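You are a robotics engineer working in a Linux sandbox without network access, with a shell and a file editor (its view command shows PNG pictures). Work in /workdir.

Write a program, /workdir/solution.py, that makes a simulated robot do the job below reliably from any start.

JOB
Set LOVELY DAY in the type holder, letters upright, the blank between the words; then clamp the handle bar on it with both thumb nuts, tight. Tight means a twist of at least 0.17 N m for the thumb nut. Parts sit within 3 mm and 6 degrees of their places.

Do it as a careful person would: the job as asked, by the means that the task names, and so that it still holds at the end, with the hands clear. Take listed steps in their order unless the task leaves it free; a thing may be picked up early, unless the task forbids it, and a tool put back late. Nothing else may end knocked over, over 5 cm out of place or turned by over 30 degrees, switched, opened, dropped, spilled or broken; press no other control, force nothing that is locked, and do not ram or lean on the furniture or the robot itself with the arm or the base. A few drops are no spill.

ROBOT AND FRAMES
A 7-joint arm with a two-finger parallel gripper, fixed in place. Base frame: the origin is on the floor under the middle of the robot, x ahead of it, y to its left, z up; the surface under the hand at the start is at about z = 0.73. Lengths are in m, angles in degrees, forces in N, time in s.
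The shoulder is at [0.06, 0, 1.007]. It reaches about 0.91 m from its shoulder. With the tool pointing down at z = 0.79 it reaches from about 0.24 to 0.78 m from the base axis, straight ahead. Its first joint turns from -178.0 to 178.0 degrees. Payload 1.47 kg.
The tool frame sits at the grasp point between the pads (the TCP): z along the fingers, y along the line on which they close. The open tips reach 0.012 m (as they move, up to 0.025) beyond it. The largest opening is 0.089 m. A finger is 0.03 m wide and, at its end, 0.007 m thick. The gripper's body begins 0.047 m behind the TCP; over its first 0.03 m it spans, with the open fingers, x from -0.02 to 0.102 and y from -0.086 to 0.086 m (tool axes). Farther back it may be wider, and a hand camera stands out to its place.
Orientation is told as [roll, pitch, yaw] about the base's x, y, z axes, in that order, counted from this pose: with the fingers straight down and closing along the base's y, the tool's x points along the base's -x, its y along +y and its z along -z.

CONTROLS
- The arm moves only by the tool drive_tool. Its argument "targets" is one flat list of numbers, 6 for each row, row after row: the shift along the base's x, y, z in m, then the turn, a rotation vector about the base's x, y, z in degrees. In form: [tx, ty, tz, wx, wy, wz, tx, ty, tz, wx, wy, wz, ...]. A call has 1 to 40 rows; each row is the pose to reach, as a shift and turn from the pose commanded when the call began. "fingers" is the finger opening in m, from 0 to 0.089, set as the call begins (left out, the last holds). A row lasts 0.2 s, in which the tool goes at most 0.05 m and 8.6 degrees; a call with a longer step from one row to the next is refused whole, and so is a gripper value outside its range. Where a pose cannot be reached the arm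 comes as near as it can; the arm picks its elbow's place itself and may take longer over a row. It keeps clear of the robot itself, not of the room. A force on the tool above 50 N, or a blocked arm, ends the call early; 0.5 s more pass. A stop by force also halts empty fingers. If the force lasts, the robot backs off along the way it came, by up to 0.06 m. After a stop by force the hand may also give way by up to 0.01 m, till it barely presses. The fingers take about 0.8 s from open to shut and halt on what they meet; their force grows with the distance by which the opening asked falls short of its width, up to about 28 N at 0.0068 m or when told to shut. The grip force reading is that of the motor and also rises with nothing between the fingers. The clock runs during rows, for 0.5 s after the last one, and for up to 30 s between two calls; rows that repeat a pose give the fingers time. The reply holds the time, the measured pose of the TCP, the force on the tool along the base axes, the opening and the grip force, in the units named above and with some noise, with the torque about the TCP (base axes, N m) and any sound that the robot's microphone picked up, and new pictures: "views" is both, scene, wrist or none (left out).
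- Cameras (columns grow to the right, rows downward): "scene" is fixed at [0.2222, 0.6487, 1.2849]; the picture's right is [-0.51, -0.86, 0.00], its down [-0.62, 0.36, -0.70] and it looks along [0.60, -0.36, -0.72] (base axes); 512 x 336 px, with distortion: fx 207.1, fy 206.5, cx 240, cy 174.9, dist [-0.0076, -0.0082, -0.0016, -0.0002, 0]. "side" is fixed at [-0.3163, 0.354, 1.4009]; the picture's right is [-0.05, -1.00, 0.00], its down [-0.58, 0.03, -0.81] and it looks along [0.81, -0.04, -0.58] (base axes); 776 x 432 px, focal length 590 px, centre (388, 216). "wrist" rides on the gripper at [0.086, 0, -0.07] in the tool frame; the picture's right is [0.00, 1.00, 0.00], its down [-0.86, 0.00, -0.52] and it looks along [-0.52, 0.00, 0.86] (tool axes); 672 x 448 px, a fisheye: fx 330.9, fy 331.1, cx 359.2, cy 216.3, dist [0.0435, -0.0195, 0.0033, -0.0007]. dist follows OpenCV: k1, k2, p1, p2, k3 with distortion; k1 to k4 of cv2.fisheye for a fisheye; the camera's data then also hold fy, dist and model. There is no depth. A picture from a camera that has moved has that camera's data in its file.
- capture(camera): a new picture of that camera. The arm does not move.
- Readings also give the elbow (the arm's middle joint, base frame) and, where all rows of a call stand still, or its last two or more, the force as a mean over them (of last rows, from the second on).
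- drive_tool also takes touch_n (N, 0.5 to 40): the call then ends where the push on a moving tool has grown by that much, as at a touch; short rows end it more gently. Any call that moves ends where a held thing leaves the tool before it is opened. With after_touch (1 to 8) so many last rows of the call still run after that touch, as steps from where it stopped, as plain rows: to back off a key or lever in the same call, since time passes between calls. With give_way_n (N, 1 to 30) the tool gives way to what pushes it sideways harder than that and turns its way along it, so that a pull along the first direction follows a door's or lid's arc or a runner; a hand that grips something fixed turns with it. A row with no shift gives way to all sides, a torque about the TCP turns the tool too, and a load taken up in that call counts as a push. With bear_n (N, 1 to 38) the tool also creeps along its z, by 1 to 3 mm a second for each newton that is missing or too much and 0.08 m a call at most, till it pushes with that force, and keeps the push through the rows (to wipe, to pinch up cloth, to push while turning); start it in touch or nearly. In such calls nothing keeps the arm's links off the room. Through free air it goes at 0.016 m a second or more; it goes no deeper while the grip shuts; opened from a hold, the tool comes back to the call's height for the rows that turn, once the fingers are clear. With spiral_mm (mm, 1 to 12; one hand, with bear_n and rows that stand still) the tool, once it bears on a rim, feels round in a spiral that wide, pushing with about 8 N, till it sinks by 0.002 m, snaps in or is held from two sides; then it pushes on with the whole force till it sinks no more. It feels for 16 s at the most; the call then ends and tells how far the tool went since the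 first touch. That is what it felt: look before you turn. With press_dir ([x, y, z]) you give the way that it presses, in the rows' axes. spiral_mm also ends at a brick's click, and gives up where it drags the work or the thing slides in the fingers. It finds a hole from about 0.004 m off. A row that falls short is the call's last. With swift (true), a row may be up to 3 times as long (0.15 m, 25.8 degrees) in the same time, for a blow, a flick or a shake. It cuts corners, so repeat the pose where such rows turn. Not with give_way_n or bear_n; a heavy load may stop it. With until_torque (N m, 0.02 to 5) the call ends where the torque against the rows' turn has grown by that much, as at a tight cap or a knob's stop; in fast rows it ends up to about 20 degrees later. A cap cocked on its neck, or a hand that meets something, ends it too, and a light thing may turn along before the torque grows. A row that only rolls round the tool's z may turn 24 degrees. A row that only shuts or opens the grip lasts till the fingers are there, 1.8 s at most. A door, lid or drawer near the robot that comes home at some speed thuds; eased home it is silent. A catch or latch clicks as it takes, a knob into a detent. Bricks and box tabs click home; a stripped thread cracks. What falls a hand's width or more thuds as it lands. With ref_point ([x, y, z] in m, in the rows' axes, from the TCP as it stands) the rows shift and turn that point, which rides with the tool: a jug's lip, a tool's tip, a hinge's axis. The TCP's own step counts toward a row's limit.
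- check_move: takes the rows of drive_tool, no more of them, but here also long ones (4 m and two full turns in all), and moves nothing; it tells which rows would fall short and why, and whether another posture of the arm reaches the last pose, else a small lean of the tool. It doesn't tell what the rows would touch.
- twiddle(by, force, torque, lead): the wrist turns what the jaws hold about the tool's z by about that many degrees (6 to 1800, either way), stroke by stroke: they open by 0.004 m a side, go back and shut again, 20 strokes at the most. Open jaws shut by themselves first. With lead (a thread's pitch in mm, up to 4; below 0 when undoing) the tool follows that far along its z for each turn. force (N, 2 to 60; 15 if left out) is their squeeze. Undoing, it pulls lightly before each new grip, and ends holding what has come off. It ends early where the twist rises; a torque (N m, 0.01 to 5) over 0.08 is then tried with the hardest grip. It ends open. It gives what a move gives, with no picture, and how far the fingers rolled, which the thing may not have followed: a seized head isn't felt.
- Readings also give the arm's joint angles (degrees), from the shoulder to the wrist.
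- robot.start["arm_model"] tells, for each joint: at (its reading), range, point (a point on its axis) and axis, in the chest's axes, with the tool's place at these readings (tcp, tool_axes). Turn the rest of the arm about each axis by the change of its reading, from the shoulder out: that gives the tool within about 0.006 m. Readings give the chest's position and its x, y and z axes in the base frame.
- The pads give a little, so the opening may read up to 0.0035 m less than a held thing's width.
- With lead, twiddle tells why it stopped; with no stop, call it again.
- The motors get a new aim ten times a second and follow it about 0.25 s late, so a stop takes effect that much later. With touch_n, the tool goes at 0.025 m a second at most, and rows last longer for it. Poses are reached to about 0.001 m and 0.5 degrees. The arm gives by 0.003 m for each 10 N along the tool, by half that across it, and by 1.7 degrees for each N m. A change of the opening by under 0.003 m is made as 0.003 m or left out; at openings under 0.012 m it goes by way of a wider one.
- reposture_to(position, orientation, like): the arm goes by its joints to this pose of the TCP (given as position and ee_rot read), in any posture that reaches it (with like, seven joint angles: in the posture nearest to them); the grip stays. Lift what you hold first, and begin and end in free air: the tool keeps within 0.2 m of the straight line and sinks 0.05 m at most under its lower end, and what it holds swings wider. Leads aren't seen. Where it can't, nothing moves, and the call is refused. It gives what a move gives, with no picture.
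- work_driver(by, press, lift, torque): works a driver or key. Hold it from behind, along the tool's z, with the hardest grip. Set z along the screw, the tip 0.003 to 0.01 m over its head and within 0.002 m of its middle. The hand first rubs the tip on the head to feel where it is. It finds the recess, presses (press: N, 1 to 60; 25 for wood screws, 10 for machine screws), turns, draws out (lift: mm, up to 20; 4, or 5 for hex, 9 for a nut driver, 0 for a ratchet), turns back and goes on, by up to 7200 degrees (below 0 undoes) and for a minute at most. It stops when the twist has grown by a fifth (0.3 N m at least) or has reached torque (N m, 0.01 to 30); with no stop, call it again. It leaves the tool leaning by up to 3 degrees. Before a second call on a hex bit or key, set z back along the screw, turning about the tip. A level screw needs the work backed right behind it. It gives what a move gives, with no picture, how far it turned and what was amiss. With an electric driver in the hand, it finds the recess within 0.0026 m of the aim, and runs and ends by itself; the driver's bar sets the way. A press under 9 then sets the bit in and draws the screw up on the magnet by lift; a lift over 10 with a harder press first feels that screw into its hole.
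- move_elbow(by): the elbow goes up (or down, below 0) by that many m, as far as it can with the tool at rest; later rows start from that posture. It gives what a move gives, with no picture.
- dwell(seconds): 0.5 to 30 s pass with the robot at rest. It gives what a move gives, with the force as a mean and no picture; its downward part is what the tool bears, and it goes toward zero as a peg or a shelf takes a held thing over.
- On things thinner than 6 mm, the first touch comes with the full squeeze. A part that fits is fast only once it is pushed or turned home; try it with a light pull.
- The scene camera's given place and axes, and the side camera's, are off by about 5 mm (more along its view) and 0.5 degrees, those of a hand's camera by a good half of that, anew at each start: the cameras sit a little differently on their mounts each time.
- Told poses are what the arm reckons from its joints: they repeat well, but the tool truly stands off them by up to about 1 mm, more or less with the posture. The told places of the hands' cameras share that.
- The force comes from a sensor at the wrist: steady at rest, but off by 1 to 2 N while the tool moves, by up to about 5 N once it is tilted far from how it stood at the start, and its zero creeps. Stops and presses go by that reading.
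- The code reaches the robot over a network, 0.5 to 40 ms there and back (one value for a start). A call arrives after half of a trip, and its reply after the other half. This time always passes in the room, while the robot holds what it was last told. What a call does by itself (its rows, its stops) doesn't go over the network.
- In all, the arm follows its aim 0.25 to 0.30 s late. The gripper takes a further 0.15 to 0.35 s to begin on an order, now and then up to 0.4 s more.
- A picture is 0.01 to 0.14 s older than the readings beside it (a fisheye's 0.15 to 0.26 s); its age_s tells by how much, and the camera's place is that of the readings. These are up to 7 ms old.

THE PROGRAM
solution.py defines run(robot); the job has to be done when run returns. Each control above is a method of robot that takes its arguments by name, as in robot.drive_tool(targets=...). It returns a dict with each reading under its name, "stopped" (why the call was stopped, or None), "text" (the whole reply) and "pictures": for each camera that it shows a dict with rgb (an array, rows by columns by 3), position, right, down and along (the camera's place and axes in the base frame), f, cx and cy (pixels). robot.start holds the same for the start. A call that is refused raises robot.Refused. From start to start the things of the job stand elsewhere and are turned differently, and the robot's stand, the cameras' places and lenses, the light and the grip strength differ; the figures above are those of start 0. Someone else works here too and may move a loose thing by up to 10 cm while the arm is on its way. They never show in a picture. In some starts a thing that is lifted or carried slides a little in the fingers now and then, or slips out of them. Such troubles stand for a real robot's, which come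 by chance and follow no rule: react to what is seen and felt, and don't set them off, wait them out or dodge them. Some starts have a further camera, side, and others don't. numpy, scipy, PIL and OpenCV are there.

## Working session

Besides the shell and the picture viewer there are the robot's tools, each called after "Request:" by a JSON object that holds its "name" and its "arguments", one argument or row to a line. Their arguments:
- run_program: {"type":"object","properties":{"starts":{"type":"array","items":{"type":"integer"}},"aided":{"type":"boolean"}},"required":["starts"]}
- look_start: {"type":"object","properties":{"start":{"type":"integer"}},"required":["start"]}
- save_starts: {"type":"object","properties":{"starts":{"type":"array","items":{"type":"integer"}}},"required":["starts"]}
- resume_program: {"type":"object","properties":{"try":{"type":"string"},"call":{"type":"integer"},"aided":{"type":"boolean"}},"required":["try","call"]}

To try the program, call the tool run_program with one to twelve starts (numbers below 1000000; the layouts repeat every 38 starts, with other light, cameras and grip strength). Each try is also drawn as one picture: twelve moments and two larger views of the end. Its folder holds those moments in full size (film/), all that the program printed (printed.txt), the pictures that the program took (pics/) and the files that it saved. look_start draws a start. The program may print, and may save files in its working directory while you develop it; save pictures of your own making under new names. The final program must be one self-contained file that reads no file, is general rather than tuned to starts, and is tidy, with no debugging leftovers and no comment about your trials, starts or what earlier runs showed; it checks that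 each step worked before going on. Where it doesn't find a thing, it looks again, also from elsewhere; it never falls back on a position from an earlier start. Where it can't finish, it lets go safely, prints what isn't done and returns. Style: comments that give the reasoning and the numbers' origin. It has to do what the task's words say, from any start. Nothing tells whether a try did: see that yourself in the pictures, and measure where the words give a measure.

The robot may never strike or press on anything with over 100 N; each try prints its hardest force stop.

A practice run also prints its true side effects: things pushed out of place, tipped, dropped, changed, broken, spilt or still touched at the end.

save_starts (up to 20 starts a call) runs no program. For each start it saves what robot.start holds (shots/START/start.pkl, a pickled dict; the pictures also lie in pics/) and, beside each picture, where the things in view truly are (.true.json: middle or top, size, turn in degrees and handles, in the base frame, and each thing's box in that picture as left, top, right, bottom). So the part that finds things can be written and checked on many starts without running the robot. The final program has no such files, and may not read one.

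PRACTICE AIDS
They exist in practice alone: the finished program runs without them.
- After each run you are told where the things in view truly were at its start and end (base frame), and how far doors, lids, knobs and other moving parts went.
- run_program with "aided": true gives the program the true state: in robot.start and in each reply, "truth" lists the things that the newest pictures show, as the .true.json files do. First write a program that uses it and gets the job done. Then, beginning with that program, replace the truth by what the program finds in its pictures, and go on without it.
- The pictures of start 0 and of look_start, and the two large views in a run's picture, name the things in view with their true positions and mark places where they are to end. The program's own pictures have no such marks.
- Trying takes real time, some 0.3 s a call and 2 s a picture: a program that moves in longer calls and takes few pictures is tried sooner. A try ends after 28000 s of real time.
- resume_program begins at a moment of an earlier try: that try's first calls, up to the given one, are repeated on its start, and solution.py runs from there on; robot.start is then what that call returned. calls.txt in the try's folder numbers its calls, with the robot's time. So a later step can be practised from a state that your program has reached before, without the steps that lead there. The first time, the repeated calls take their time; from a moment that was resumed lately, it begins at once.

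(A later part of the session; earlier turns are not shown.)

```bash
cd /workdir; ls dev dev/parts; wc -l dev/parts/*; cat solution.py; cat dev/trace.py; cat dev/edit.py
```

```text
dev:
__pycache__
build.sh
c20.pkl
cache
data.py
edit.py
ex.py
geo.py
kin.py
lab.py
mont.py
nut.py
p1.py
p10.py
p11.py
p12.py
p13.py
p2.py
p3.py
p4.py
p5.py
p6.py
p7.py
p8.py
p9.py
parts
q1.py
sol.py
t1.py
t10.py
t11.py
t2.py
t3.py
t4.py
t5.py
t6.py
t7.py
t8.py
t9.py
trace.py
walls.json

dev/parts:
10_geometry.py
20_picture.py
30_arm.py
40_table.py
50_parts.py
55_fit.py
60_survey.py
65_plan.py
70_job.py
80_job.py
  123 dev/parts/10_geometry.py
   80 dev/parts/20_picture.py
  192 dev/parts/30_arm.py
   58 dev/parts/40_table.py
  135 dev/parts/50_parts.py
   70 dev/parts/55_fit.py
  204 dev/parts/60_survey.py
  190 dev/parts/65_plan.py
  219 dev/parts/70_job.py
  271 dev/parts/80_job.py
 1542 total
import sys; sys.path.insert(0,'/workdir/dev')
import importlib.util as u
sp=u.spec_from_file_location('devtrace','/workdir/dev/trace.py'); m=u.module_from_spec(sp); sp.loader.exec_module(m)
import sol
sol.MISHAPS=2
run=sol.run
"""dev only: prints what the job does"""
import sys,pickle,time; sys.path.insert(0,'/workdir/dev')
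import sol; from sol import *
np.set_printoptions(precision=1,suppress=True,linewidth=220,floatmode='fixed')
J=None
def clock(): return J.arm.reply['clock']
def say(*a): print('%5.0f'%clock(),*a,flush=True)
def nm(t): return t.letter or {'letter block':'?','blank block':'_'}.get(t.kind.name,t.kind.name.split()[-1])
def tilt(t): return np.degrees(np.arccos(np.clip(-t[2,2],-1,1)))
def wrapm(cls,name,after=None,before=None):
    f=getattr(cls,name)
    def g(self,*a,**k):
        c=before(self,*a,**k) if before else None
        r=f(self,*a,**k)
        if after: after(self,r,c,*a,**k)
        return r
    setattr(cls,name,g)
def setj(self,r,c,*a):
    global J; J=self
wrapm(Job,'__init__',setj)
last={}
_climb=sol.climb
def climb2(*a,**k):
    r=_climb(*a,**k); last['r']=r; return r
sol.climb=climb2
_refit=Eyes.refit
def refit(self,thing,pictures,spread,axes=np.eye(3)):
    w0=thing.pose.copy()
    try: return _refit(self,thing,pictures,spread,axes)
    finally:
        w,m=last['r']; held=thing not in self.scene.things
        say('   %s %s m %.2f d %s r %s'%('inhand' if held else 'refit',nm(thing),m,(w[:3,3]-w0[:3,3])@axes*1e3,turn_between(w0,w)@axes))
Eyes.refit=refit
wrapm(Hand,'pick',lambda s,r,c,t,g:say('   width %.1f'%(s.arm.width*1e3)),lambda s,t,g:say('PICK',nm(t),t.at*1e3,'tilt %.0f'%tilt(t.pose@inverse(g.grip)),'grip',g.grip[:3,3]*1e3,'w',g.width))
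wrapm(Hand,'lower',lambda s,r,c,t,**k:say('   lower short %.1f xy %s tilt %.0f'%(r*1e3,(s.arm.at[:2,3]-t[:2,3])*1e3,tilt(t)),s.arm.force,s.arm.reply['stopped'] or ''))
wrapm(Hand,'park',None,lambda s,g:say('PARK',g[:3,3]*1e3))
wrapm(Job,'insert',None,lambda s,g,b:say('INSERT %.0f'%(b*1e3)))
wrapm(Job,'turn_nut',lambda s,r,c,*a,**k:say('TURNED',a,k,'%.0f %.3f'%r))
wrapm(Job,'nut_height',lambda s,r,c,*a:say('   height %.1f'%(r*1e3)))
_ft=sol.find_things
def ft(scene,pictures):
    r=_ft(scene,pictures); say('SURVEY',len(pictures),' '.join(nm(t)+('' if t.upright else '~') for t in r))
    return r
sol.find_things=ft
_tw=Job.twist
def tw(self,nut):
    r=_tw(self,nut); last.setdefault('tw',[]).append('%.2f'%r); return r
Job.twist=tw
wrapm(Job,'turn_nut',lambda s,r,c,*a,**k:say('   twists',' '.join(last.pop('tw',[]))))
_let=Hand.let_go
def let(self):
    say('LET GO',self.arm.width,self.arm.reply['stopped']); return _let(self)
Hand.let_go=let
def sub(p,a,b):
    p='/workdir/dev/parts/'+[f for f in __import__('os').listdir('/workdir/dev/parts') if f.startswith(str(p))][0]
    s=open(p).read(); assert s.count(a)==1,(p,s.count(a),a); open(p,'w').write(s.replace(a,b))
def cut(p,a,b,new):
    p='/workdir/dev/parts/'+[f for f in __import__('os').listdir('/workdir/dev/parts') if f.startswith(str(p))][0]
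    s=open(p).read(); i=s.index(a); j=s.index(b,i+1) if b else len(s); open(p,'w').write(s[:i]+new+s[j:])
```

```bash
cd /workdir/dev/parts; cat 10_*.py 20_*.py 30_*.py
```

```text
"""Set LOVELY DAY in the type holder and clamp the handle bar on it with both thumb nuts.

The hand camera surveys the table and models of the parts are fitted to its pictures. Every grasp and
every path is checked against those models and the wall before it is driven. Every step is checked by
sight or by feel, and after a mishap the table is surveyed anew.

Lengths are in m unless marked mm, angles in degrees. A pose is a 4 x 4 matrix.
"""
import itertools
from collections import Counter, namedtuple

import cv2
import numpy as np
from scipy import ndimage
from scipy.optimize import least_squares
from scipy.spatial.transform import Rotation

WORDS = "LOVELY DAY"
MM = 1e-3
TABLE = 0.73                    # height of the table's top, as told
X, Y, Z = np.eye(3)


class Trouble(Exception):
    """A step went otherwise than planned, so what is known about the table may be out of date."""


# ---------------------------------------------------------------- geometry

def spin(axis, degrees):
    """Rotation matrices about axis 0, 1 or 2, for one angle or an array of them."""
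    a = np.radians(degrees)
    i, j = (axis + 1) % 3, (axis + 2) % 3
    r = np.zeros(np.shape(a) + (3, 3))
    r[..., axis, axis] = 1
    r[..., i, i] = r[..., j, j] = np.cos(a)
    r[..., j, i], r[..., i, j] = np.sin(a), -np.sin(a)
    return r


def pose(at=(0, 0, 0), axes=np.eye(3)):
    t = np.eye(4)
    t[:3, :3], t[:3, 3] = axes, at
    return t


def turned(axis, degrees):
    return pose(axes=spin(axis, degrees))


def raised(t, by):
    return pose(by * Z) @ t


def about(point, degrees):
    """A turn about the vertical through a point."""
    return pose(point, spin(2, degrees)) @ pose(-point)


def levelled(t):
    """The pose turned about its own z until its y is level."""
    return t @ turned(2, heading(t[2, :2]))


def carry(t, points):
    return np.asarray(points) @ t[:3, :3].T + t[:3, 3]


def heading(vector):
    return np.degrees(np.arctan2(vector[1], vector[0]))


def wrap(degrees):
    return (degrees + 180) % 360 - 180


def unit(v):
    return v / (np.linalg.norm(v, axis=-1, keepdims=True) + 1e-12)


def apart(a, b):
    """Distance between the origins of two poses."""
    return np.linalg.norm(a[:3, 3] - b[:3, 3])


def turn_between(a, b):
    """Rotation vector, in base axes, that takes pose a to pose b."""
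    return Rotation.from_matrix(b[:3, :3] @ a[:3, :3].T).as_rotvec(degrees=True)


def lattice(xs, ys, z=0.0):
    """Points of a level grid, rows by columns by 3."""
    x, y = np.meshgrid(xs, ys)
    return np.dstack([x, y, np.full(x.shape, z)])


inverse = np.linalg.inv


def boxes(*spans):
    """Boxes from (x0, x1, y0, y1, z0, z1) in mm, each as the map that stretches the cube of +-1 onto it."""
    spans = np.reshape(spans, (-1, 3, 2)) * MM
    return np.array([pose(s.mean(1), np.diag(np.ptp(s, axis=1) / 2)) for s in spans]).reshape(-1, 4, 4)


def extent(solids, direction):
    """How far some boxes reach along a direction."""
    along = direction @ solids[:, :3]
    return (along[:, 3] + abs(along[:, :3]).sum(1)).max()


def clearance(a, b):
    """Least gap between two sets of boxes, by separating axes: never more than the true gap."""
    if not len(a) or not len(b):
        return np.inf
    a, b = np.broadcast_arrays(a[:, None, :3].swapaxes(2, 3), b[None, :, :3].swapaxes(2, 3))
    edges = np.concatenate([a[:, :, :3], b[:, :, :3]], 2)
    crossed = np.cross(a[:, :, [0, 0, 0, 1, 1, 1, 2, 2, 2]], b[:, :, [0, 1, 2] * 3])
    axes = unit(np.concatenate([edges, crossed], 2))
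    between = abs(axes @ (a[:, :, 3] - b[:, :, 3])[..., None])[..., 0]
    return (between - abs(axes @ edges.swapaxes(2, 3)).sum(3)).max(2).min()


# ---------------------------------------------------------------- pictures

def materials(rgb):
    """Masks of the materials, by log colour ratios. They count from the dull red of the table, which takes
    out the camera's cast and exposure; the limits lie midway between the values measured on the parts."""
    r, g, b = np.log(rgb + 2).transpose(2, 0, 1)
    reddish = (r - g > 0.17) & (b - g > -0.5 * (r - g)) & (b < r - 0.1) & (g > np.median(g) - 0.7)
    light, red, blue = (v - np.median(v[reddish] if reddish.any() else v) for v in (g, r - g, b - g))
    return {"table": (red > -0.17) & (abs(blue) < 0.1),
            "bare": (red > -0.08) & (red < 0.1) & (abs(blue) < 0.06),      # table beyond all doubt
            "slate": (red < -0.36) & (blue > 0.06) & (light < 0.45),
            "brown": (red < -0.12) & (blue < -0.03) & (blue > -0.2),
            "wood": (blue < -0.2) & (blue > -0.58),
            "brass": blue < -0.58,
            "rubber": (red > 0.14) & (blue > -0.2),
            "white": (red < -0.25) & (abs(blue) < 0.15) & (light > 0.2)}


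class Picture:
    """A picture with its camera. The lens follows OpenCV's models; the tiny tangential terms are left out."""

    def __init__(self, data, hand=boxes()):
        self.hand = hand                    # boxes round the hand and what it held, which hide what is behind
        axes = Rotation.from_matrix(np.transpose([data["right"], data["down"], data["along"]])).as_matrix()
        self.told = self.eye = pose(data["position"], axes)
        self.focus = np.array([data["f"], data.get("fy", data["f"])])
        self.centre = np.array([data["cx"], data["cy"]])
        self.fisheye = data.get("model") == "fisheye"
        self.bend = list(data.get("dist", [0, 0]))[:4 if self.fisheye else 2]

        rgb = np.asarray(data["rgb"], np.float32)
        self.size = np.array(rgb.shape[1::-1])
        self.ink = rgb[..., 1:].mean(2)     # without red, a label's red underline is as dark as its letter
        soft = cv2.GaussianBlur(rgb, (0, 0), 0.8)
        self.blue = np.log(soft[..., 2] + 2)
        self.masks = materials(soft)
        across, down = (cv2.Sobel(soft, cv2.CV_32F, *d) / 8 / np.median(soft) for d in ((1, 0), (0, 1)))
        self.edges = np.dstack([(down * down).sum(2), -2 * (across * down).sum(2), (across * across).sum(2)])

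    def project(self, points):
        """Pixel coordinates of points in the base frame; far outside for what the lens cannot see."""
        p = np.float32((points - self.eye[:3, 3]) @ self.eye[:3, :3])
        aside = np.hypot(p[..., 0], p[..., 1]) + 1e-9
        angle = np.arctan2(aside, p[..., 2])
        r = angle if self.fisheye else np.tan(np.minimum(angle, 1.1))
        r = np.where(angle < 1.03, r * np.polyval(self.bend[::-1] + [1], r * r), 9)
        return p[..., :2] * (r / aside)[..., None] * self.focus + self.centre

    def sample(self, layer, points):
        """A layer of this picture at points in the base frame; zero outside the picture."""
        return lookup(layer, self.project(points))

    def sees(self, points, solids=boxes()):
        """Which points are in the picture and hidden neither by the hand nor by some boxes."""
        seen = (abs(self.project(points) - self.size / 2) < self.size / 2 - 3).all(-1)
        for box in inverse(np.concatenate([self.hand, solids])):
            eye = carry(box, self.eye[:3, 3])
            ray = carry(box, points[seen]) - eye
            enters, leaves = ((-np.sign(ray) - eye) / ray).max(1), ((np.sign(ray) - eye) / ray).min(1)
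            seen[seen] = (enters < 0) | (enters > np.minimum(leaves, 1))
        return seen

    def outline(self, points):
        """The pixels within the convex outline of some points, with a rim of two."""
        uv = np.int32(np.clip(self.project(points), -2000, 2000).round()).reshape(-1, 2)
        mask = cv2.fillConvexPoly(np.zeros(self.size[::-1], np.uint8), cv2.convexHull(uv), 1)
        return cv2.dilate(mask, np.ones((5, 5))) > 0

    def detail(self, points):
        """Pixels to the mm at some points."""
        return self.focus[0] * MM / np.linalg.norm(points - self.eye[:3, 3], axis=-1)


def lookup(layer, uv):
    flat = np.float32(uv).reshape(-1, 2)
    rows = np.resize(flat, (len(flat) // 1024 + 1, 1024, 2))        # remap wants a picture of moderate sides
    values = cv2.remap(np.float32(layer), rows, None, cv2.INTER_LINEAR)
    return values.reshape(-1, *layer.shape[2:])[:len(flat)].reshape(uv.shape[:-1] + layer.shape[2:])


# ---------------------------------------------------------------- the arm

DOWN = pose(axes=np.diag([-1.0, 1, -1]))    # the tool's axes at roll = pitch = yaw = 0
TIPS = 25 * MM                              # the nearly shut tips reach this far beyond the TCP, as told
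WIDE = 0.089                                # largest opening, as told


def hand_boxes(opening):
    """Fingers first, then the rest of the hand, in the tool frame. Measured in pictures and by touch."""
    w = opening / MM / 2
    fingers = [(-15.5, 15.5, *sorted((s * w, s * (w + thick))), back, front)
               for thick, back, front in ((7, 5, 25), (13, -25, 5)) for s in (1, -1)]
    links, knuckles = w + 33, 57 + 0.66 * w
    return boxes(*fingers, (-18, 18, -links, links, -47, -22), (-22, 22, -knuckles, knuckles, -85, -45),
                 (-38, 38, -50, 50, -150, -65), (-55, 0, -16, 16, -125, -74),     # body and its junction box
                 (68, 100, -15, 15, -95, -60), (30, 108, -15, 15, -120, -82),     # camera and its stalk
                 (-52, 52, -52, 52, -290, -150))                                  # wrist


class Kinematics:
    """The arm's joints turn about z, y, z, y, z, y, z, and the first three meet in the shoulder."""

    def __init__(self, start):
        model = start["arm_model"]
        back, points = np.eye(4), []        # undo the joints one by one to get the links at zero angles
        for angle, point, axis in zip(model["at"], model["point"], model["axis"]):
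            point, axis = carry(back, point), unit(back[:3, :3] @ axis)
            undo = Rotation.from_rotvec(-angle * axis, degrees=True).as_matrix()
            back = pose(point, undo) @ pose(-point) @ back
            points.append(point)
        self.shoulder = points[1] + start["chest position"]
        links = np.diff([points[1], points[3], points[5], carry(back, model["tcp"])], axis=0) * [1, 0, 1]
        self.upper, self.fore, self.hand = links
        self.limits = np.array(model["range"])

    def forward(self, q):
        """The tool's pose and the places of elbow and wrist at joint angles q."""
        r = spin(2, q[0]) @ spin(1, q[1]) @ spin(2, q[2])
        elbow = self.shoulder + r @ self.upper
        r = r @ spin(1, q[3])
        wrist = elbow + r @ self.fore
        r = r @ spin(2, q[4]) @ spin(1, q[5])
        return pose(wrist + r @ self.hand, r @ spin(2, q[6] + 180)), elbow, wrist

    def postures(self, tool):
        """All joint angles that give a pose: with the last joint chosen, the others follow in closed form."""
        q7 = np.arange(*self.limits[6], 0.5)
        r6 = tool[:3, :3] @ spin(2, -q7 - 180)
        reach = tool[:3, 3] - r6 @ self.hand - self.shoulder
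        upper, fore = np.linalg.norm(self.upper), np.linalg.norm(self.fore)
        bend = ((reach ** 2).sum(1) - upper ** 2 - fore ** 2) / (2 * upper * fore)
        q4 = np.degrees(np.arccos(np.clip(bend, -1, 1))) + heading(self.upper[::-2]) - heading(self.fore[::-2])
        in_fore = spin(1, -q4) @ self.upper + self.fore
        in_hand = np.einsum("nji,nj->ni", r6, reach)
        lean = in_fore[:, 2] / np.hypot(in_hand[:, 0], in_hand[:, 2])
        real = (abs(bend) < 1) & (abs(lean) < 1)
        q7, r6, reach, q4, in_fore, in_hand, lean = (v[real] for v in (q7, r6, reach, q4, in_fore, in_hand, lean))
        found = []
        for wrist_side, shoulder_side in itertools.product((1, -1), repeat=2):
            q6 = wrap(np.degrees(np.arctan2(-in_hand[:, 0], in_hand[:, 2]) + wrist_side * np.arccos(lean)))
            r5 = r6 @ spin(1, -q6)
            q5 = -heading(np.einsum("nji,nj->in", r5, reach) * in_fore[:, 0])
            r3 = r5 @ spin(2, -q5) @ spin(1, -q4)
            q1 = heading(shoulder_side * r3[:, :, 2].T)
            q2 = shoulder_side * np.degrees(np.arccos(np.clip(r3[:, 2, 2], -1, 1)))
            q3 = heading(shoulder_side * (r3[:, 2] * [-1, 1, 0]).T)
            found.append(np.c_[q1, q2, q3, q4, q5, q6, q7])
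        return np.vstack(found)

    def solve(self, tool):
        """The plainest posture for a pose (elbow up, joints off their stops) and its strain, or (None, inf)."""
        q = self.postures(tool)
        room = np.minimum(q - self.limits[:, 0], self.limits[:, 1] - q)
        swung = abs(wrap(q[:, 0] - heading(tool[:3, 3] - self.shoulder)))
        good = (room.min(1) > 5) & (abs(q[:, 2]) < 70) & (abs(q[:, 4]) < 110) & (swung < 70) & (q[:, 3] > 30)
        good &= abs(q[:, 0]) < 107          # a mast on a rear corner of the stand is in the way beyond that
        good &= abs(heading(tool[:3, 3] - self.shoulder)) < 107
        if not good.any():
            return None, np.inf
        q, room = q[good], room[good]
        strain = (q[:, 4] / 60) ** 2 + (q[:, 2] / 30) ** 2 + (np.maximum(0, 2 - room / 10) ** 2).sum(1)
        return q[strain.argmin()], strain.min()


class Arm:
    """Drives the robot, and keeps the hand and what it holds clear of the scene on the way."""

    def __init__(self, robot, scene):
        self.robot, self.scene = robot, scene
        self.kinematics = Kinematics(robot.start)
        self.note(robot.start)
        self.aim = self.at                  # the pose last commanded, from which rows count
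        self.load = boxes()                 # what is held, in the tool frame

    def note(self, reply):
        self.reply = reply
        self.at = pose(reply["position"], Rotation.from_euler("xyz", reply["ee_rot"], degrees=True).as_matrix()) @ DOWN
        self.force = np.array(reply.get("mean force", reply["contact_force"]))
        self.width = reply["width"]

    def drive(self, poses, **options):
        """One row to each pose. Tells whether the last one was reached."""
        rows = [np.r_[t[:3, 3] - self.aim[:3, 3], turn_between(self.aim, t)] for t in poses]
        self.note(self.robot.drive_tool(targets=np.ravel(rows).tolist(), **options))
        reached = not self.reply["stopped"] and apart(self.at, poses[-1]) < 4 * MM
        self.aim = poses[-1] if reached else self.at
        return reached

    def line(self, goal, step=0.04, **options):
        """Straight to a pose, within the limits of 0.05 m and 8.6 degrees a row and 40 rows a call."""
        shift, turn = goal[:3, 3] - self.aim[:3, 3], turn_between(self.aim, goal)
        rows = int(min(39, max(np.linalg.norm(shift) / step, np.linalg.norm(turn) / 8))) + 1
        return self.drive([pose(self.aim[:3, 3] + k * shift,
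                                Rotation.from_rotvec(k * turn, degrees=True).as_matrix() @ self.aim[:3, :3])
                           for k in np.arange(1, rows + 1) / rows], **options)

    def fingers(self, opening):
        self.drive([self.aim], fingers=opening)

    def picture(self):
        """A wrist picture after a still row, since a picture is up to 0.26 s older than its readings."""
        self.drive([self.aim], views="wrist")
        return Picture(self.reply["pictures"]["wrist"], self.at @ hand_boxes(self.width))

    def body(self, q, opening):
        """Boxes round the hand, the wrist and the forearm at joint angles q."""
        tool, elbow, wrist = self.kinematics.forward(q)
        knots = [pose(wrist + k * (elbow - wrist), 0.05 * np.eye(3)) for k in (0, 0.3)]
        return np.concatenate([tool @ hand_boxes(opening), knots])

    def above(self, tool, load):
        """A pose lifted until the hand and its load are in free air."""
        lowest = -extent(tool @ np.concatenate([hand_boxes(0.03), load]), -Z)
        return raised(tool, max(0, self.scene.sky - lowest))

    def porch(self, tool):
        """The pose drawn back until 40 mm from the wall: moves by the joints are too rough for less."""
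        solids = tool @ np.concatenate([hand_boxes(self.width), self.load])
        lacking = 40 * MM - clearance(solids, self.scene.wall)
        return pose(-lacking * self.scene.table[:3, 1]) @ tool if lacking > 5 * MM else tool

    def way_is_clear(self, first, last):
        """reposture_to runs straight through joint space; it is followed here in steps of 4 degrees."""
        solids = self.scene.solids()
        for q in np.linspace(first, last, int(abs(last - first).max() / 4) + 3)[1:-1]:
            moving = np.concatenate([self.body(q, self.width), self.kinematics.forward(q)[0] @ self.load])
            if (-extent(moving, -Z) < self.scene.sky - 6 * MM or clearance(moving, solids) < 6 * MM
                    or clearance(moving, self.scene.wall) < 22 * MM):
                return False
        return True

    def open_air(self, tool):
        """A waypoint for a pose: the fingers straight down, over the table, well in from the wall and its ends."""
        table = self.scene.table
        foot, along = carry(inverse(table), [self.kinematics.shoulder, tool[:3, 3]])[:, 0]
        return pose(carry(table, (foot + 0.6 * (along - foot), -0.07, 0.17)), spin(2, heading(tool[:3, 1]) - 90)) @ DOWN

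    def travel(self, goal):
        """From free air to a pose in free air, by the first clear one of a few routes. False if none is."""
        leave, arrive = self.porch(self.aim), self.porch(goal)
        if apart(leave, self.aim) > 0:
            self.line(leave)
        routes = ([], [raised(arrive, 0.03)], [raised(leave, 0.03), raised(arrive, 0.03)], [self.open_air(arrive)],
                  [self.open_air(leave)], [self.open_air(leave), self.open_air(arrive)],
                  [raised(leave, 0.03), self.open_air(leave), self.open_air(arrive), raised(arrive, 0.03)])
        for route in routes:
            route = route + [arrive]
            joints = [np.array(self.reply["joint angles"])] + [self.kinematics.solve(t)[0] for t in route]
            if any(q is None for q in joints) or not all(map(self.way_is_clear, joints, joints[1:])):
                continue
            try:
                for tool, q in zip(route, joints[1:]):
                    self.jump(tool, q)
            except self.robot.Refused:
                if tool is arrive:
                    return False
                continue
            if apart(arrive, goal) > 0 and not self.line(goal, touch_n=10):
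                self.line(arrive)
                raise Trouble("the hand was held up near the wall")
            return True
        return False

    def jump(self, tool, q):
        angles = Rotation.from_matrix((tool @ DOWN)[:3, :3]).as_euler("xyz", degrees=True)
        self.note(self.robot.reposture_to(position=tool[:3, 3].tolist(), orientation=angles.tolist(), like=q.tolist()))
        self.aim = tool
        if self.reply["stopped"] or apart(self.at, tool) > 10 * MM:
            self.aim = self.at
            raise Trouble("the arm was held up on its way")
```

```bash
cd /workdir/dev/parts; cat 40_*.py 50_*.py 55_*.py
```

```text
# ---------------------------------------------------------------- the table and the wall

def largest_patch(mask):
    patches, _ = ndimage.label(ndimage.binary_opening(mask, iterations=3))
    return patches == 1 + np.bincount(patches.ravel(), minlength=2)[1:].argmax()


def table_round(points):
    """The table's top round some points: a pose (x along it, y toward the wall), half length and half width."""
    if len(points) < 2000:
        raise Trouble("the table is not in sight")
    centre, size, angle = cv2.minAreaRect(np.float32(points[:, :2]))
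    angle += 90 * (size[1] > size[0])
    angle += 180 * (np.dot(spin(2, angle)[:2, 1], centre) < 0)
    return pose((*centre, TABLE), spin(2, angle)), np.sort(size)[::-1] / 2


def guess_table(pictures):
    """A first idea of the table, from all that any picture shows of it."""
    grid = lattice(*[np.arange(-1, 1.1, 5 * MM)] * 2, TABLE)
    tops = [largest_patch(picture.sample(picture.masks["table"], grid) > 0.5) for picture in pictures]
    return table_round(grid[largest_patch(np.any(tops, 0))])


class Scene:
    """What is known to stand where."""

    def __init__(self):
        self.things = []

    def set_table(self, table, half, wall_gap):
        self.table, self.half = table, half
        x, y = half / MM
        y += wall_gap / MM
        # Higher up, the wall carries a light switch. What stands beyond the table's ends is not known.
        self.wall = table @ boxes((-2000, 2000, y, y + 200, -100, 1000), (-2000, 2000, y - 20, y, 330, 1000))
        self.furniture = table @ boxes((-2000, 2000, -2000, 2000, -200, 0), (x + 100, 2000, -500, y, 0, 250),
                                       (-2000, -x - 100, -500, y, 0, 250))

    def all(self, *kinds):
        return [thing for thing in self.things if thing.kind in kinds]

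    @property
    def sky(self):
        """The height from which on the air is free: 15 mm over the tallest thing, or over the 55 mm of the bar."""
        return max([TABLE + 55 * MM] + [extent(thing.solids, Z) for thing in self.things]) + 15 * MM

    def has_room(self, solids):
        """Whether some boxes lie over the table, well in from its edges."""
        solids = inverse(self.table) @ solids
        return all(extent(solids, side * axis) < half - 25 * MM
                   for axis, half in zip((X, Y), self.half) for side in (1, -1))

    def solids(self, but=()):
        """Boxes round everything but the wall and some things; the table comes first."""
        return np.concatenate([self.furniture] + [t.solids for t in self.things if t not in but])


# ---------------------------------------------------------------- the parts
# Sizes are in mm, measured in pictures. A part's origin is its middle, or for the long parts the middle of its foot.

def line(a, b, faces=(Z, -Z), radius=0):
    """An edge as rows of point, direction, the normals of the faces that meet in it, and a rod's radius."""
    a, b = np.multiply([a, b], MM)
    length = np.linalg.norm(b - a)
    count = int(np.sqrt(length / MM) * 1.2) + 1
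    return np.array([[*(a + k * (b - a)), *unit(b - a), *faces[0], *faces[1], radius * MM]
                     for k in (np.arange(count) + 0.5) / count])


def prism(corners, foot, top, rim_only=False):
    """Edges of an upright prism, from its corners in counter-clockwise order."""
    corners = np.c_[corners, np.zeros(len(corners))]
    nexts = np.roll(corners, -1, 0)
    out = unit(np.cross(nexts - corners, Z))
    edges = [line(a + top * Z, b + top * Z, (Z, Z if rim_only else n)) for a, b, n in zip(corners, nexts, out)]
    if not rim_only:
        edges += [line(a + foot * Z, b + foot * Z, (-Z, n)) for a, b, n in zip(corners, nexts, out)]
        if len(corners) == 4:
            edges += [line(a + foot * Z, a + top * Z, n) for a, *n in zip(corners, out, np.roll(out, 1, 0))]
    return np.vstack(edges)


def oblong(length, width, x=0):
    return np.array([(-1, -1), (1, -1), (1, 1), (-1, 1)]) * [length / 2, width / 2] + [x, 0]


def circle(diameter, x=0, sides=16):
    return spin(2, np.arange(sides) * 360 / sides)[:, :2, 0] * diameter / 2 + [x, 0]


def rod(a, b, diameter):
    return np.vstack([line(a, b, radius=side * diameter / 2) for side in (1, -1)])


def placed(where, edges):
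    vectors = edges[:, :12].reshape(-1, 4, 3) @ where[:3, :3].T
    vectors[:, 0] += where[:3, 3]
    return np.c_[vectors.reshape(-1, 12), edges[:, 12]]


class Kind:
    def __init__(self, name, solids, *edges):
        self.name, self.solids, self.edges = name, solids, np.vstack(edges)


ENDS = (-1, 1)
STUD = 119                                  # the studs stand this far from the holder's middle
MOUNTED = 35                                # height of the bar's plate when it lies on the letters
POCKETS = np.arange(-90, 91, 20)
TALL = 33.5                                 # a letter block: 30 of wood on 3.5 of rubber
LETTER = Kind("letter block", boxes((-8, 8, -10, 10, -TALL / 2, TALL / 2)),
              prism(oblong(16, 20), TALL / 2 - 30, TALL / 2))
BLANK = Kind("blank block", boxes((-8, 8, -10, 10, -15, 15)), prism(oblong(16, 20), -15, 15))
NUT = Kind("thumb nut", boxes((-12, 12, -12, 12, -3.2, 8.5), (-6, 6, -6, 6, -8.5, -3.2)),       # a wheel on a hub
           prism(circle(24.7), -3.2, 8.5), rod((0, 0, -3.2), (0, 0, 8.5), 24.7),
           prism(circle(6.8, sides=8), 0, 8.5, True), prism(circle(12, sides=8), -8.5, -8.5)[16:])
HOLDER = Kind("type holder",
              boxes((-132, 132, -26, 26, 0, 20.3), *[(e * STUD - 3, e * STUD + 3, -3, 3, 20, 52) for e in ENDS]),
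              prism(oblong(264, 52), 0, 20.3), *[prism(oblong(18.2, 22.2, x), 0, 20.3, True) for x in POCKETS],
              *[rod((e * STUD, 0, 22), (e * STUD, 0, 50), 6) for e in ENDS])
GRIP = pose((0, 0, 45.7 * MM))              # the middle of the bar's grip
BAR = Kind("handle bar",
           boxes((-132, 132, -13, 13, 0, 8), (-51, 51, -9, 9, 37, 55), (-103, 103, -3, 3, 8, 49)),
           prism(oblong(264, 26), 0, 7.5, True), rod((-51, 0, 45.7), (51, 0, 45.7), 18),
           placed(GRIP @ turned(1, 90), prism(circle(18, sides=8), -51, 51)),
           *[edges for e in ENDS for edges in (
               prism(circle(7.4, e * STUD, 8), 0, 7.5, True), rod((e * 53, 0, 45.7), (e * 92, 0, 45.7), 5),
               rod((e * 100, 0, 10), (e * 100, 0, 38), 5))])
REST = Kind("type rest", boxes((-80, 80, -85, 85, 0, 18)), prism(oblong(160, 170), 0, 18))
NUT_BLOCK = Kind("nut block",
                 boxes((-65, 65, -25, 25, 0, 12), *[(e * 35 - 3, e * 35 + 3, -3, 3, 12, 22) for e in ENDS]),
                 prism(oblong(130, 50), 0, 12))


class Thing:
    def __init__(self, kind, where, letter=None):
        self.kind, self.pose, self.letter = kind, where, letter

    @property
    def solids(self):
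        return self.pose @ self.kind.solids

    @property
    def at(self):
        return self.pose[:3, 3]

    @property
    def upright(self):
        return self.pose[2, 2] > np.cos(np.radians(6))


def arc(x, y, rx, ry, first, last):
    return [(x + rx * c, y + ry * s) for c, s in spin(2, np.linspace(first, last, 16))[:, :2, 0]]


# The labels' type: height of the letter, width of its strokes, and the strokes, about the label's middle.
STROKES = {
    "L": (12, 2.3, [[(-2.9, 9), (-2.9, -4.05), (3.7, -4.05)]]),
    "O": (10.4, 1.8, [arc(0, 1.05, 3.9, 4.15, 0, 360)]),
    "V": (10.7, 2.1, [[(-4.4, 7.4), (0, -4), (4.4, 7.4)]]),
    "E": (10.7, 1.9, [[(3.5, 5.45), (-3.1, 5.45), (-3.1, -3.45), (3.7, -3.45)], [(-3.1, 1.1), (3.2, 1.1)]]),
    "Y": (10.7, 2.1, [[(-4.3, 7.4), (0, 0.6), (4.3, 7.4)], [(0, 0.6), (0, -6)]]),
    "D": (10, 1.9, [[(-0.2, 5.15), (-3.1, 5.15), (-3.1, -3.15)] + arc(-0.2, 1, 3.9, 4.15, -90, 90)]),
    "A": (10.1, 2.0, [[(-4.3, -5), (0, 5.8), (4.3, -5)], [(-2.3, -0.7), (2.3, -0.7)]]),
}


def draw_label(height, stroke, lines):
    """The white label with its letter and the line under it, on a dark ground, at 10 pixels to the mm."""
    def pixels(points):
        return np.int32(np.round(np.add(points, 13) * 10))
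    mm = np.arange(261) / 10 - 13
    ink = cv2.polylines(np.zeros((261, 261), np.uint8), [pixels(p) for p in lines], False, 1, int(stroke * 10))
    ink[abs(mm - 1) > height / 2] = 0
    cv2.rectangle(ink, pixels((-5.6, -7.9)), pixels((5.6, -6.9)), 1, -1)
    paper = np.outer(abs(mm) < 9.5, abs(mm) < 7.5)
    return cv2.GaussianBlur(np.float32(paper & (ink == 0)), (0, 0), 4.5)


LABELS = {letter: draw_label(*design) for letter, design in STROKES.items()}
FACE = lattice(np.linspace(-8.4, 8.4, 22), np.linspace(-10.2, 10.2, 27), TALL / 2).reshape(-1, 3) * MM


def pattern(values):
    """Values without their mean and scale: the dot product of two patterns is their correlation."""
    return unit(values - values.mean(-1, keepdims=True))


def label_pattern(letter, points):
    return pattern(lookup(LABELS[letter], points[..., :2] / (1.012 * MM) * 10 + 130))    # the print is 1.2 % larger


# ---------------------------------------------------------------- fitting a part to pictures

def spread_out(poses, points):
    """Points of a part for each of many poses."""
    return points @ poses[:, :3, :3].swapaxes(1, 2) + poses[:, None, :3, 3]


def edge_match(edges, poses, picture):
    """For each pose, the mean contrast (0 to 1) across those edges of a part that face the camera."""
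    point, along, face, other_face, radius = np.split(edges, [3, 6, 9, 12], axis=1)
    eye = np.einsum("kji,kj->ki", poses[:, :3, :3], picture.eye[:3, 3] - poses[:, :3, 3])
    view = eye[:, None] - point
    facing = np.maximum((view * face).sum(2), (view * other_face).sum(2)) > 0
    point = point + radius * unit(np.cross(along, view)) if radius.any() else point
    uv = picture.project(spread_out(poses, point))
    u, v = unit(picture.project(spread_out(poses, point + along * MM)) - uv).transpose(2, 0, 1)
    contrast = np.sqrt(abs((lookup(picture.edges, uv) * np.dstack([u * u, u * v, v * v])).sum(2)))
    contrast /= contrast + 0.15             # a glaring edge is not to outweigh all the faint ones
    return (contrast * facing).sum(1) / (facing.sum(1) + 1)


def label_match(letter, poses, picture):
    return pattern(picture.sample(picture.ink, spread_out(poses, FACE))) @ label_pattern(letter, FACE)


def label_shows(where, picture, solids=boxes()):
    face = carry(where, FACE[[0, 21, -22, -1]] + MM * Z)
    return unit(picture.eye[:3, 3] - face[0]) @ where[:3, 2] > 0.4 and picture.sees(face, solids).all()


def climb(score, start, spread, axes=np.eye(3), rounds=12):
    """The best pose near start, and its score, by a random search that narrows round its best tries.

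    The spread gives the doubt about the shifts along three axes (mm) and the turns about them.
    """
    def poses(steps):
        steps = steps * spread
        out = np.tile(start, (len(steps), 1, 1))
        out[:, :3, :3] = Rotation.from_rotvec(steps[:, 3:] @ axes.T, degrees=True).as_matrix() @ start[:3, :3]
        out[:, :3, 3] += steps[:, :3] @ axes.T * MM
        return out
    dice, mean, scatter = np.random.default_rng(0), np.zeros(6), np.eye(6)
    for _ in range(rounds):
        steps = dice.multivariate_normal(np.zeros(6), scatter, 16 * np.count_nonzero(spread))
        best = steps[np.argsort(-score(poses(mean + steps)))[:len(steps) // 6]]
        mean, scatter = mean + best.mean(0), 0.25 * scatter + 0.75 * best.T @ best / len(best)
    found = poses(mean[None])
    return found[0], score(found)[0]


def matcher(thing, pictures, solids=boxes(), most=5):
    """A score for poses of a thing near its present one, from the pictures that show most of it."""
    views = []
    for picture in pictures:
        if thing.letter and label_shows(thing.pose, picture, solids):
            views.append((3 * picture.detail(thing.at), picture, None))
        else:
            seen = picture.sees(carry(thing.pose, thing.kind.edges[:, :3]), solids)
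            views.append((seen.mean() * picture.detail(thing.at) * (seen.mean() > 0.15), picture, seen))
    views = [view for view in sorted(views, key=lambda view: -view[0])[:most] if view[0] > 0]

    def score(poses):
        total = np.zeros(len(poses))
        for weight, picture, seen in views:
            total += weight * (label_match(thing.letter, poses, picture) if seen is None
                               else edge_match(thing.kind.edges[seen], poses, picture))
        return total / (sum(view[0] for view in views) or 1)
    return score
```

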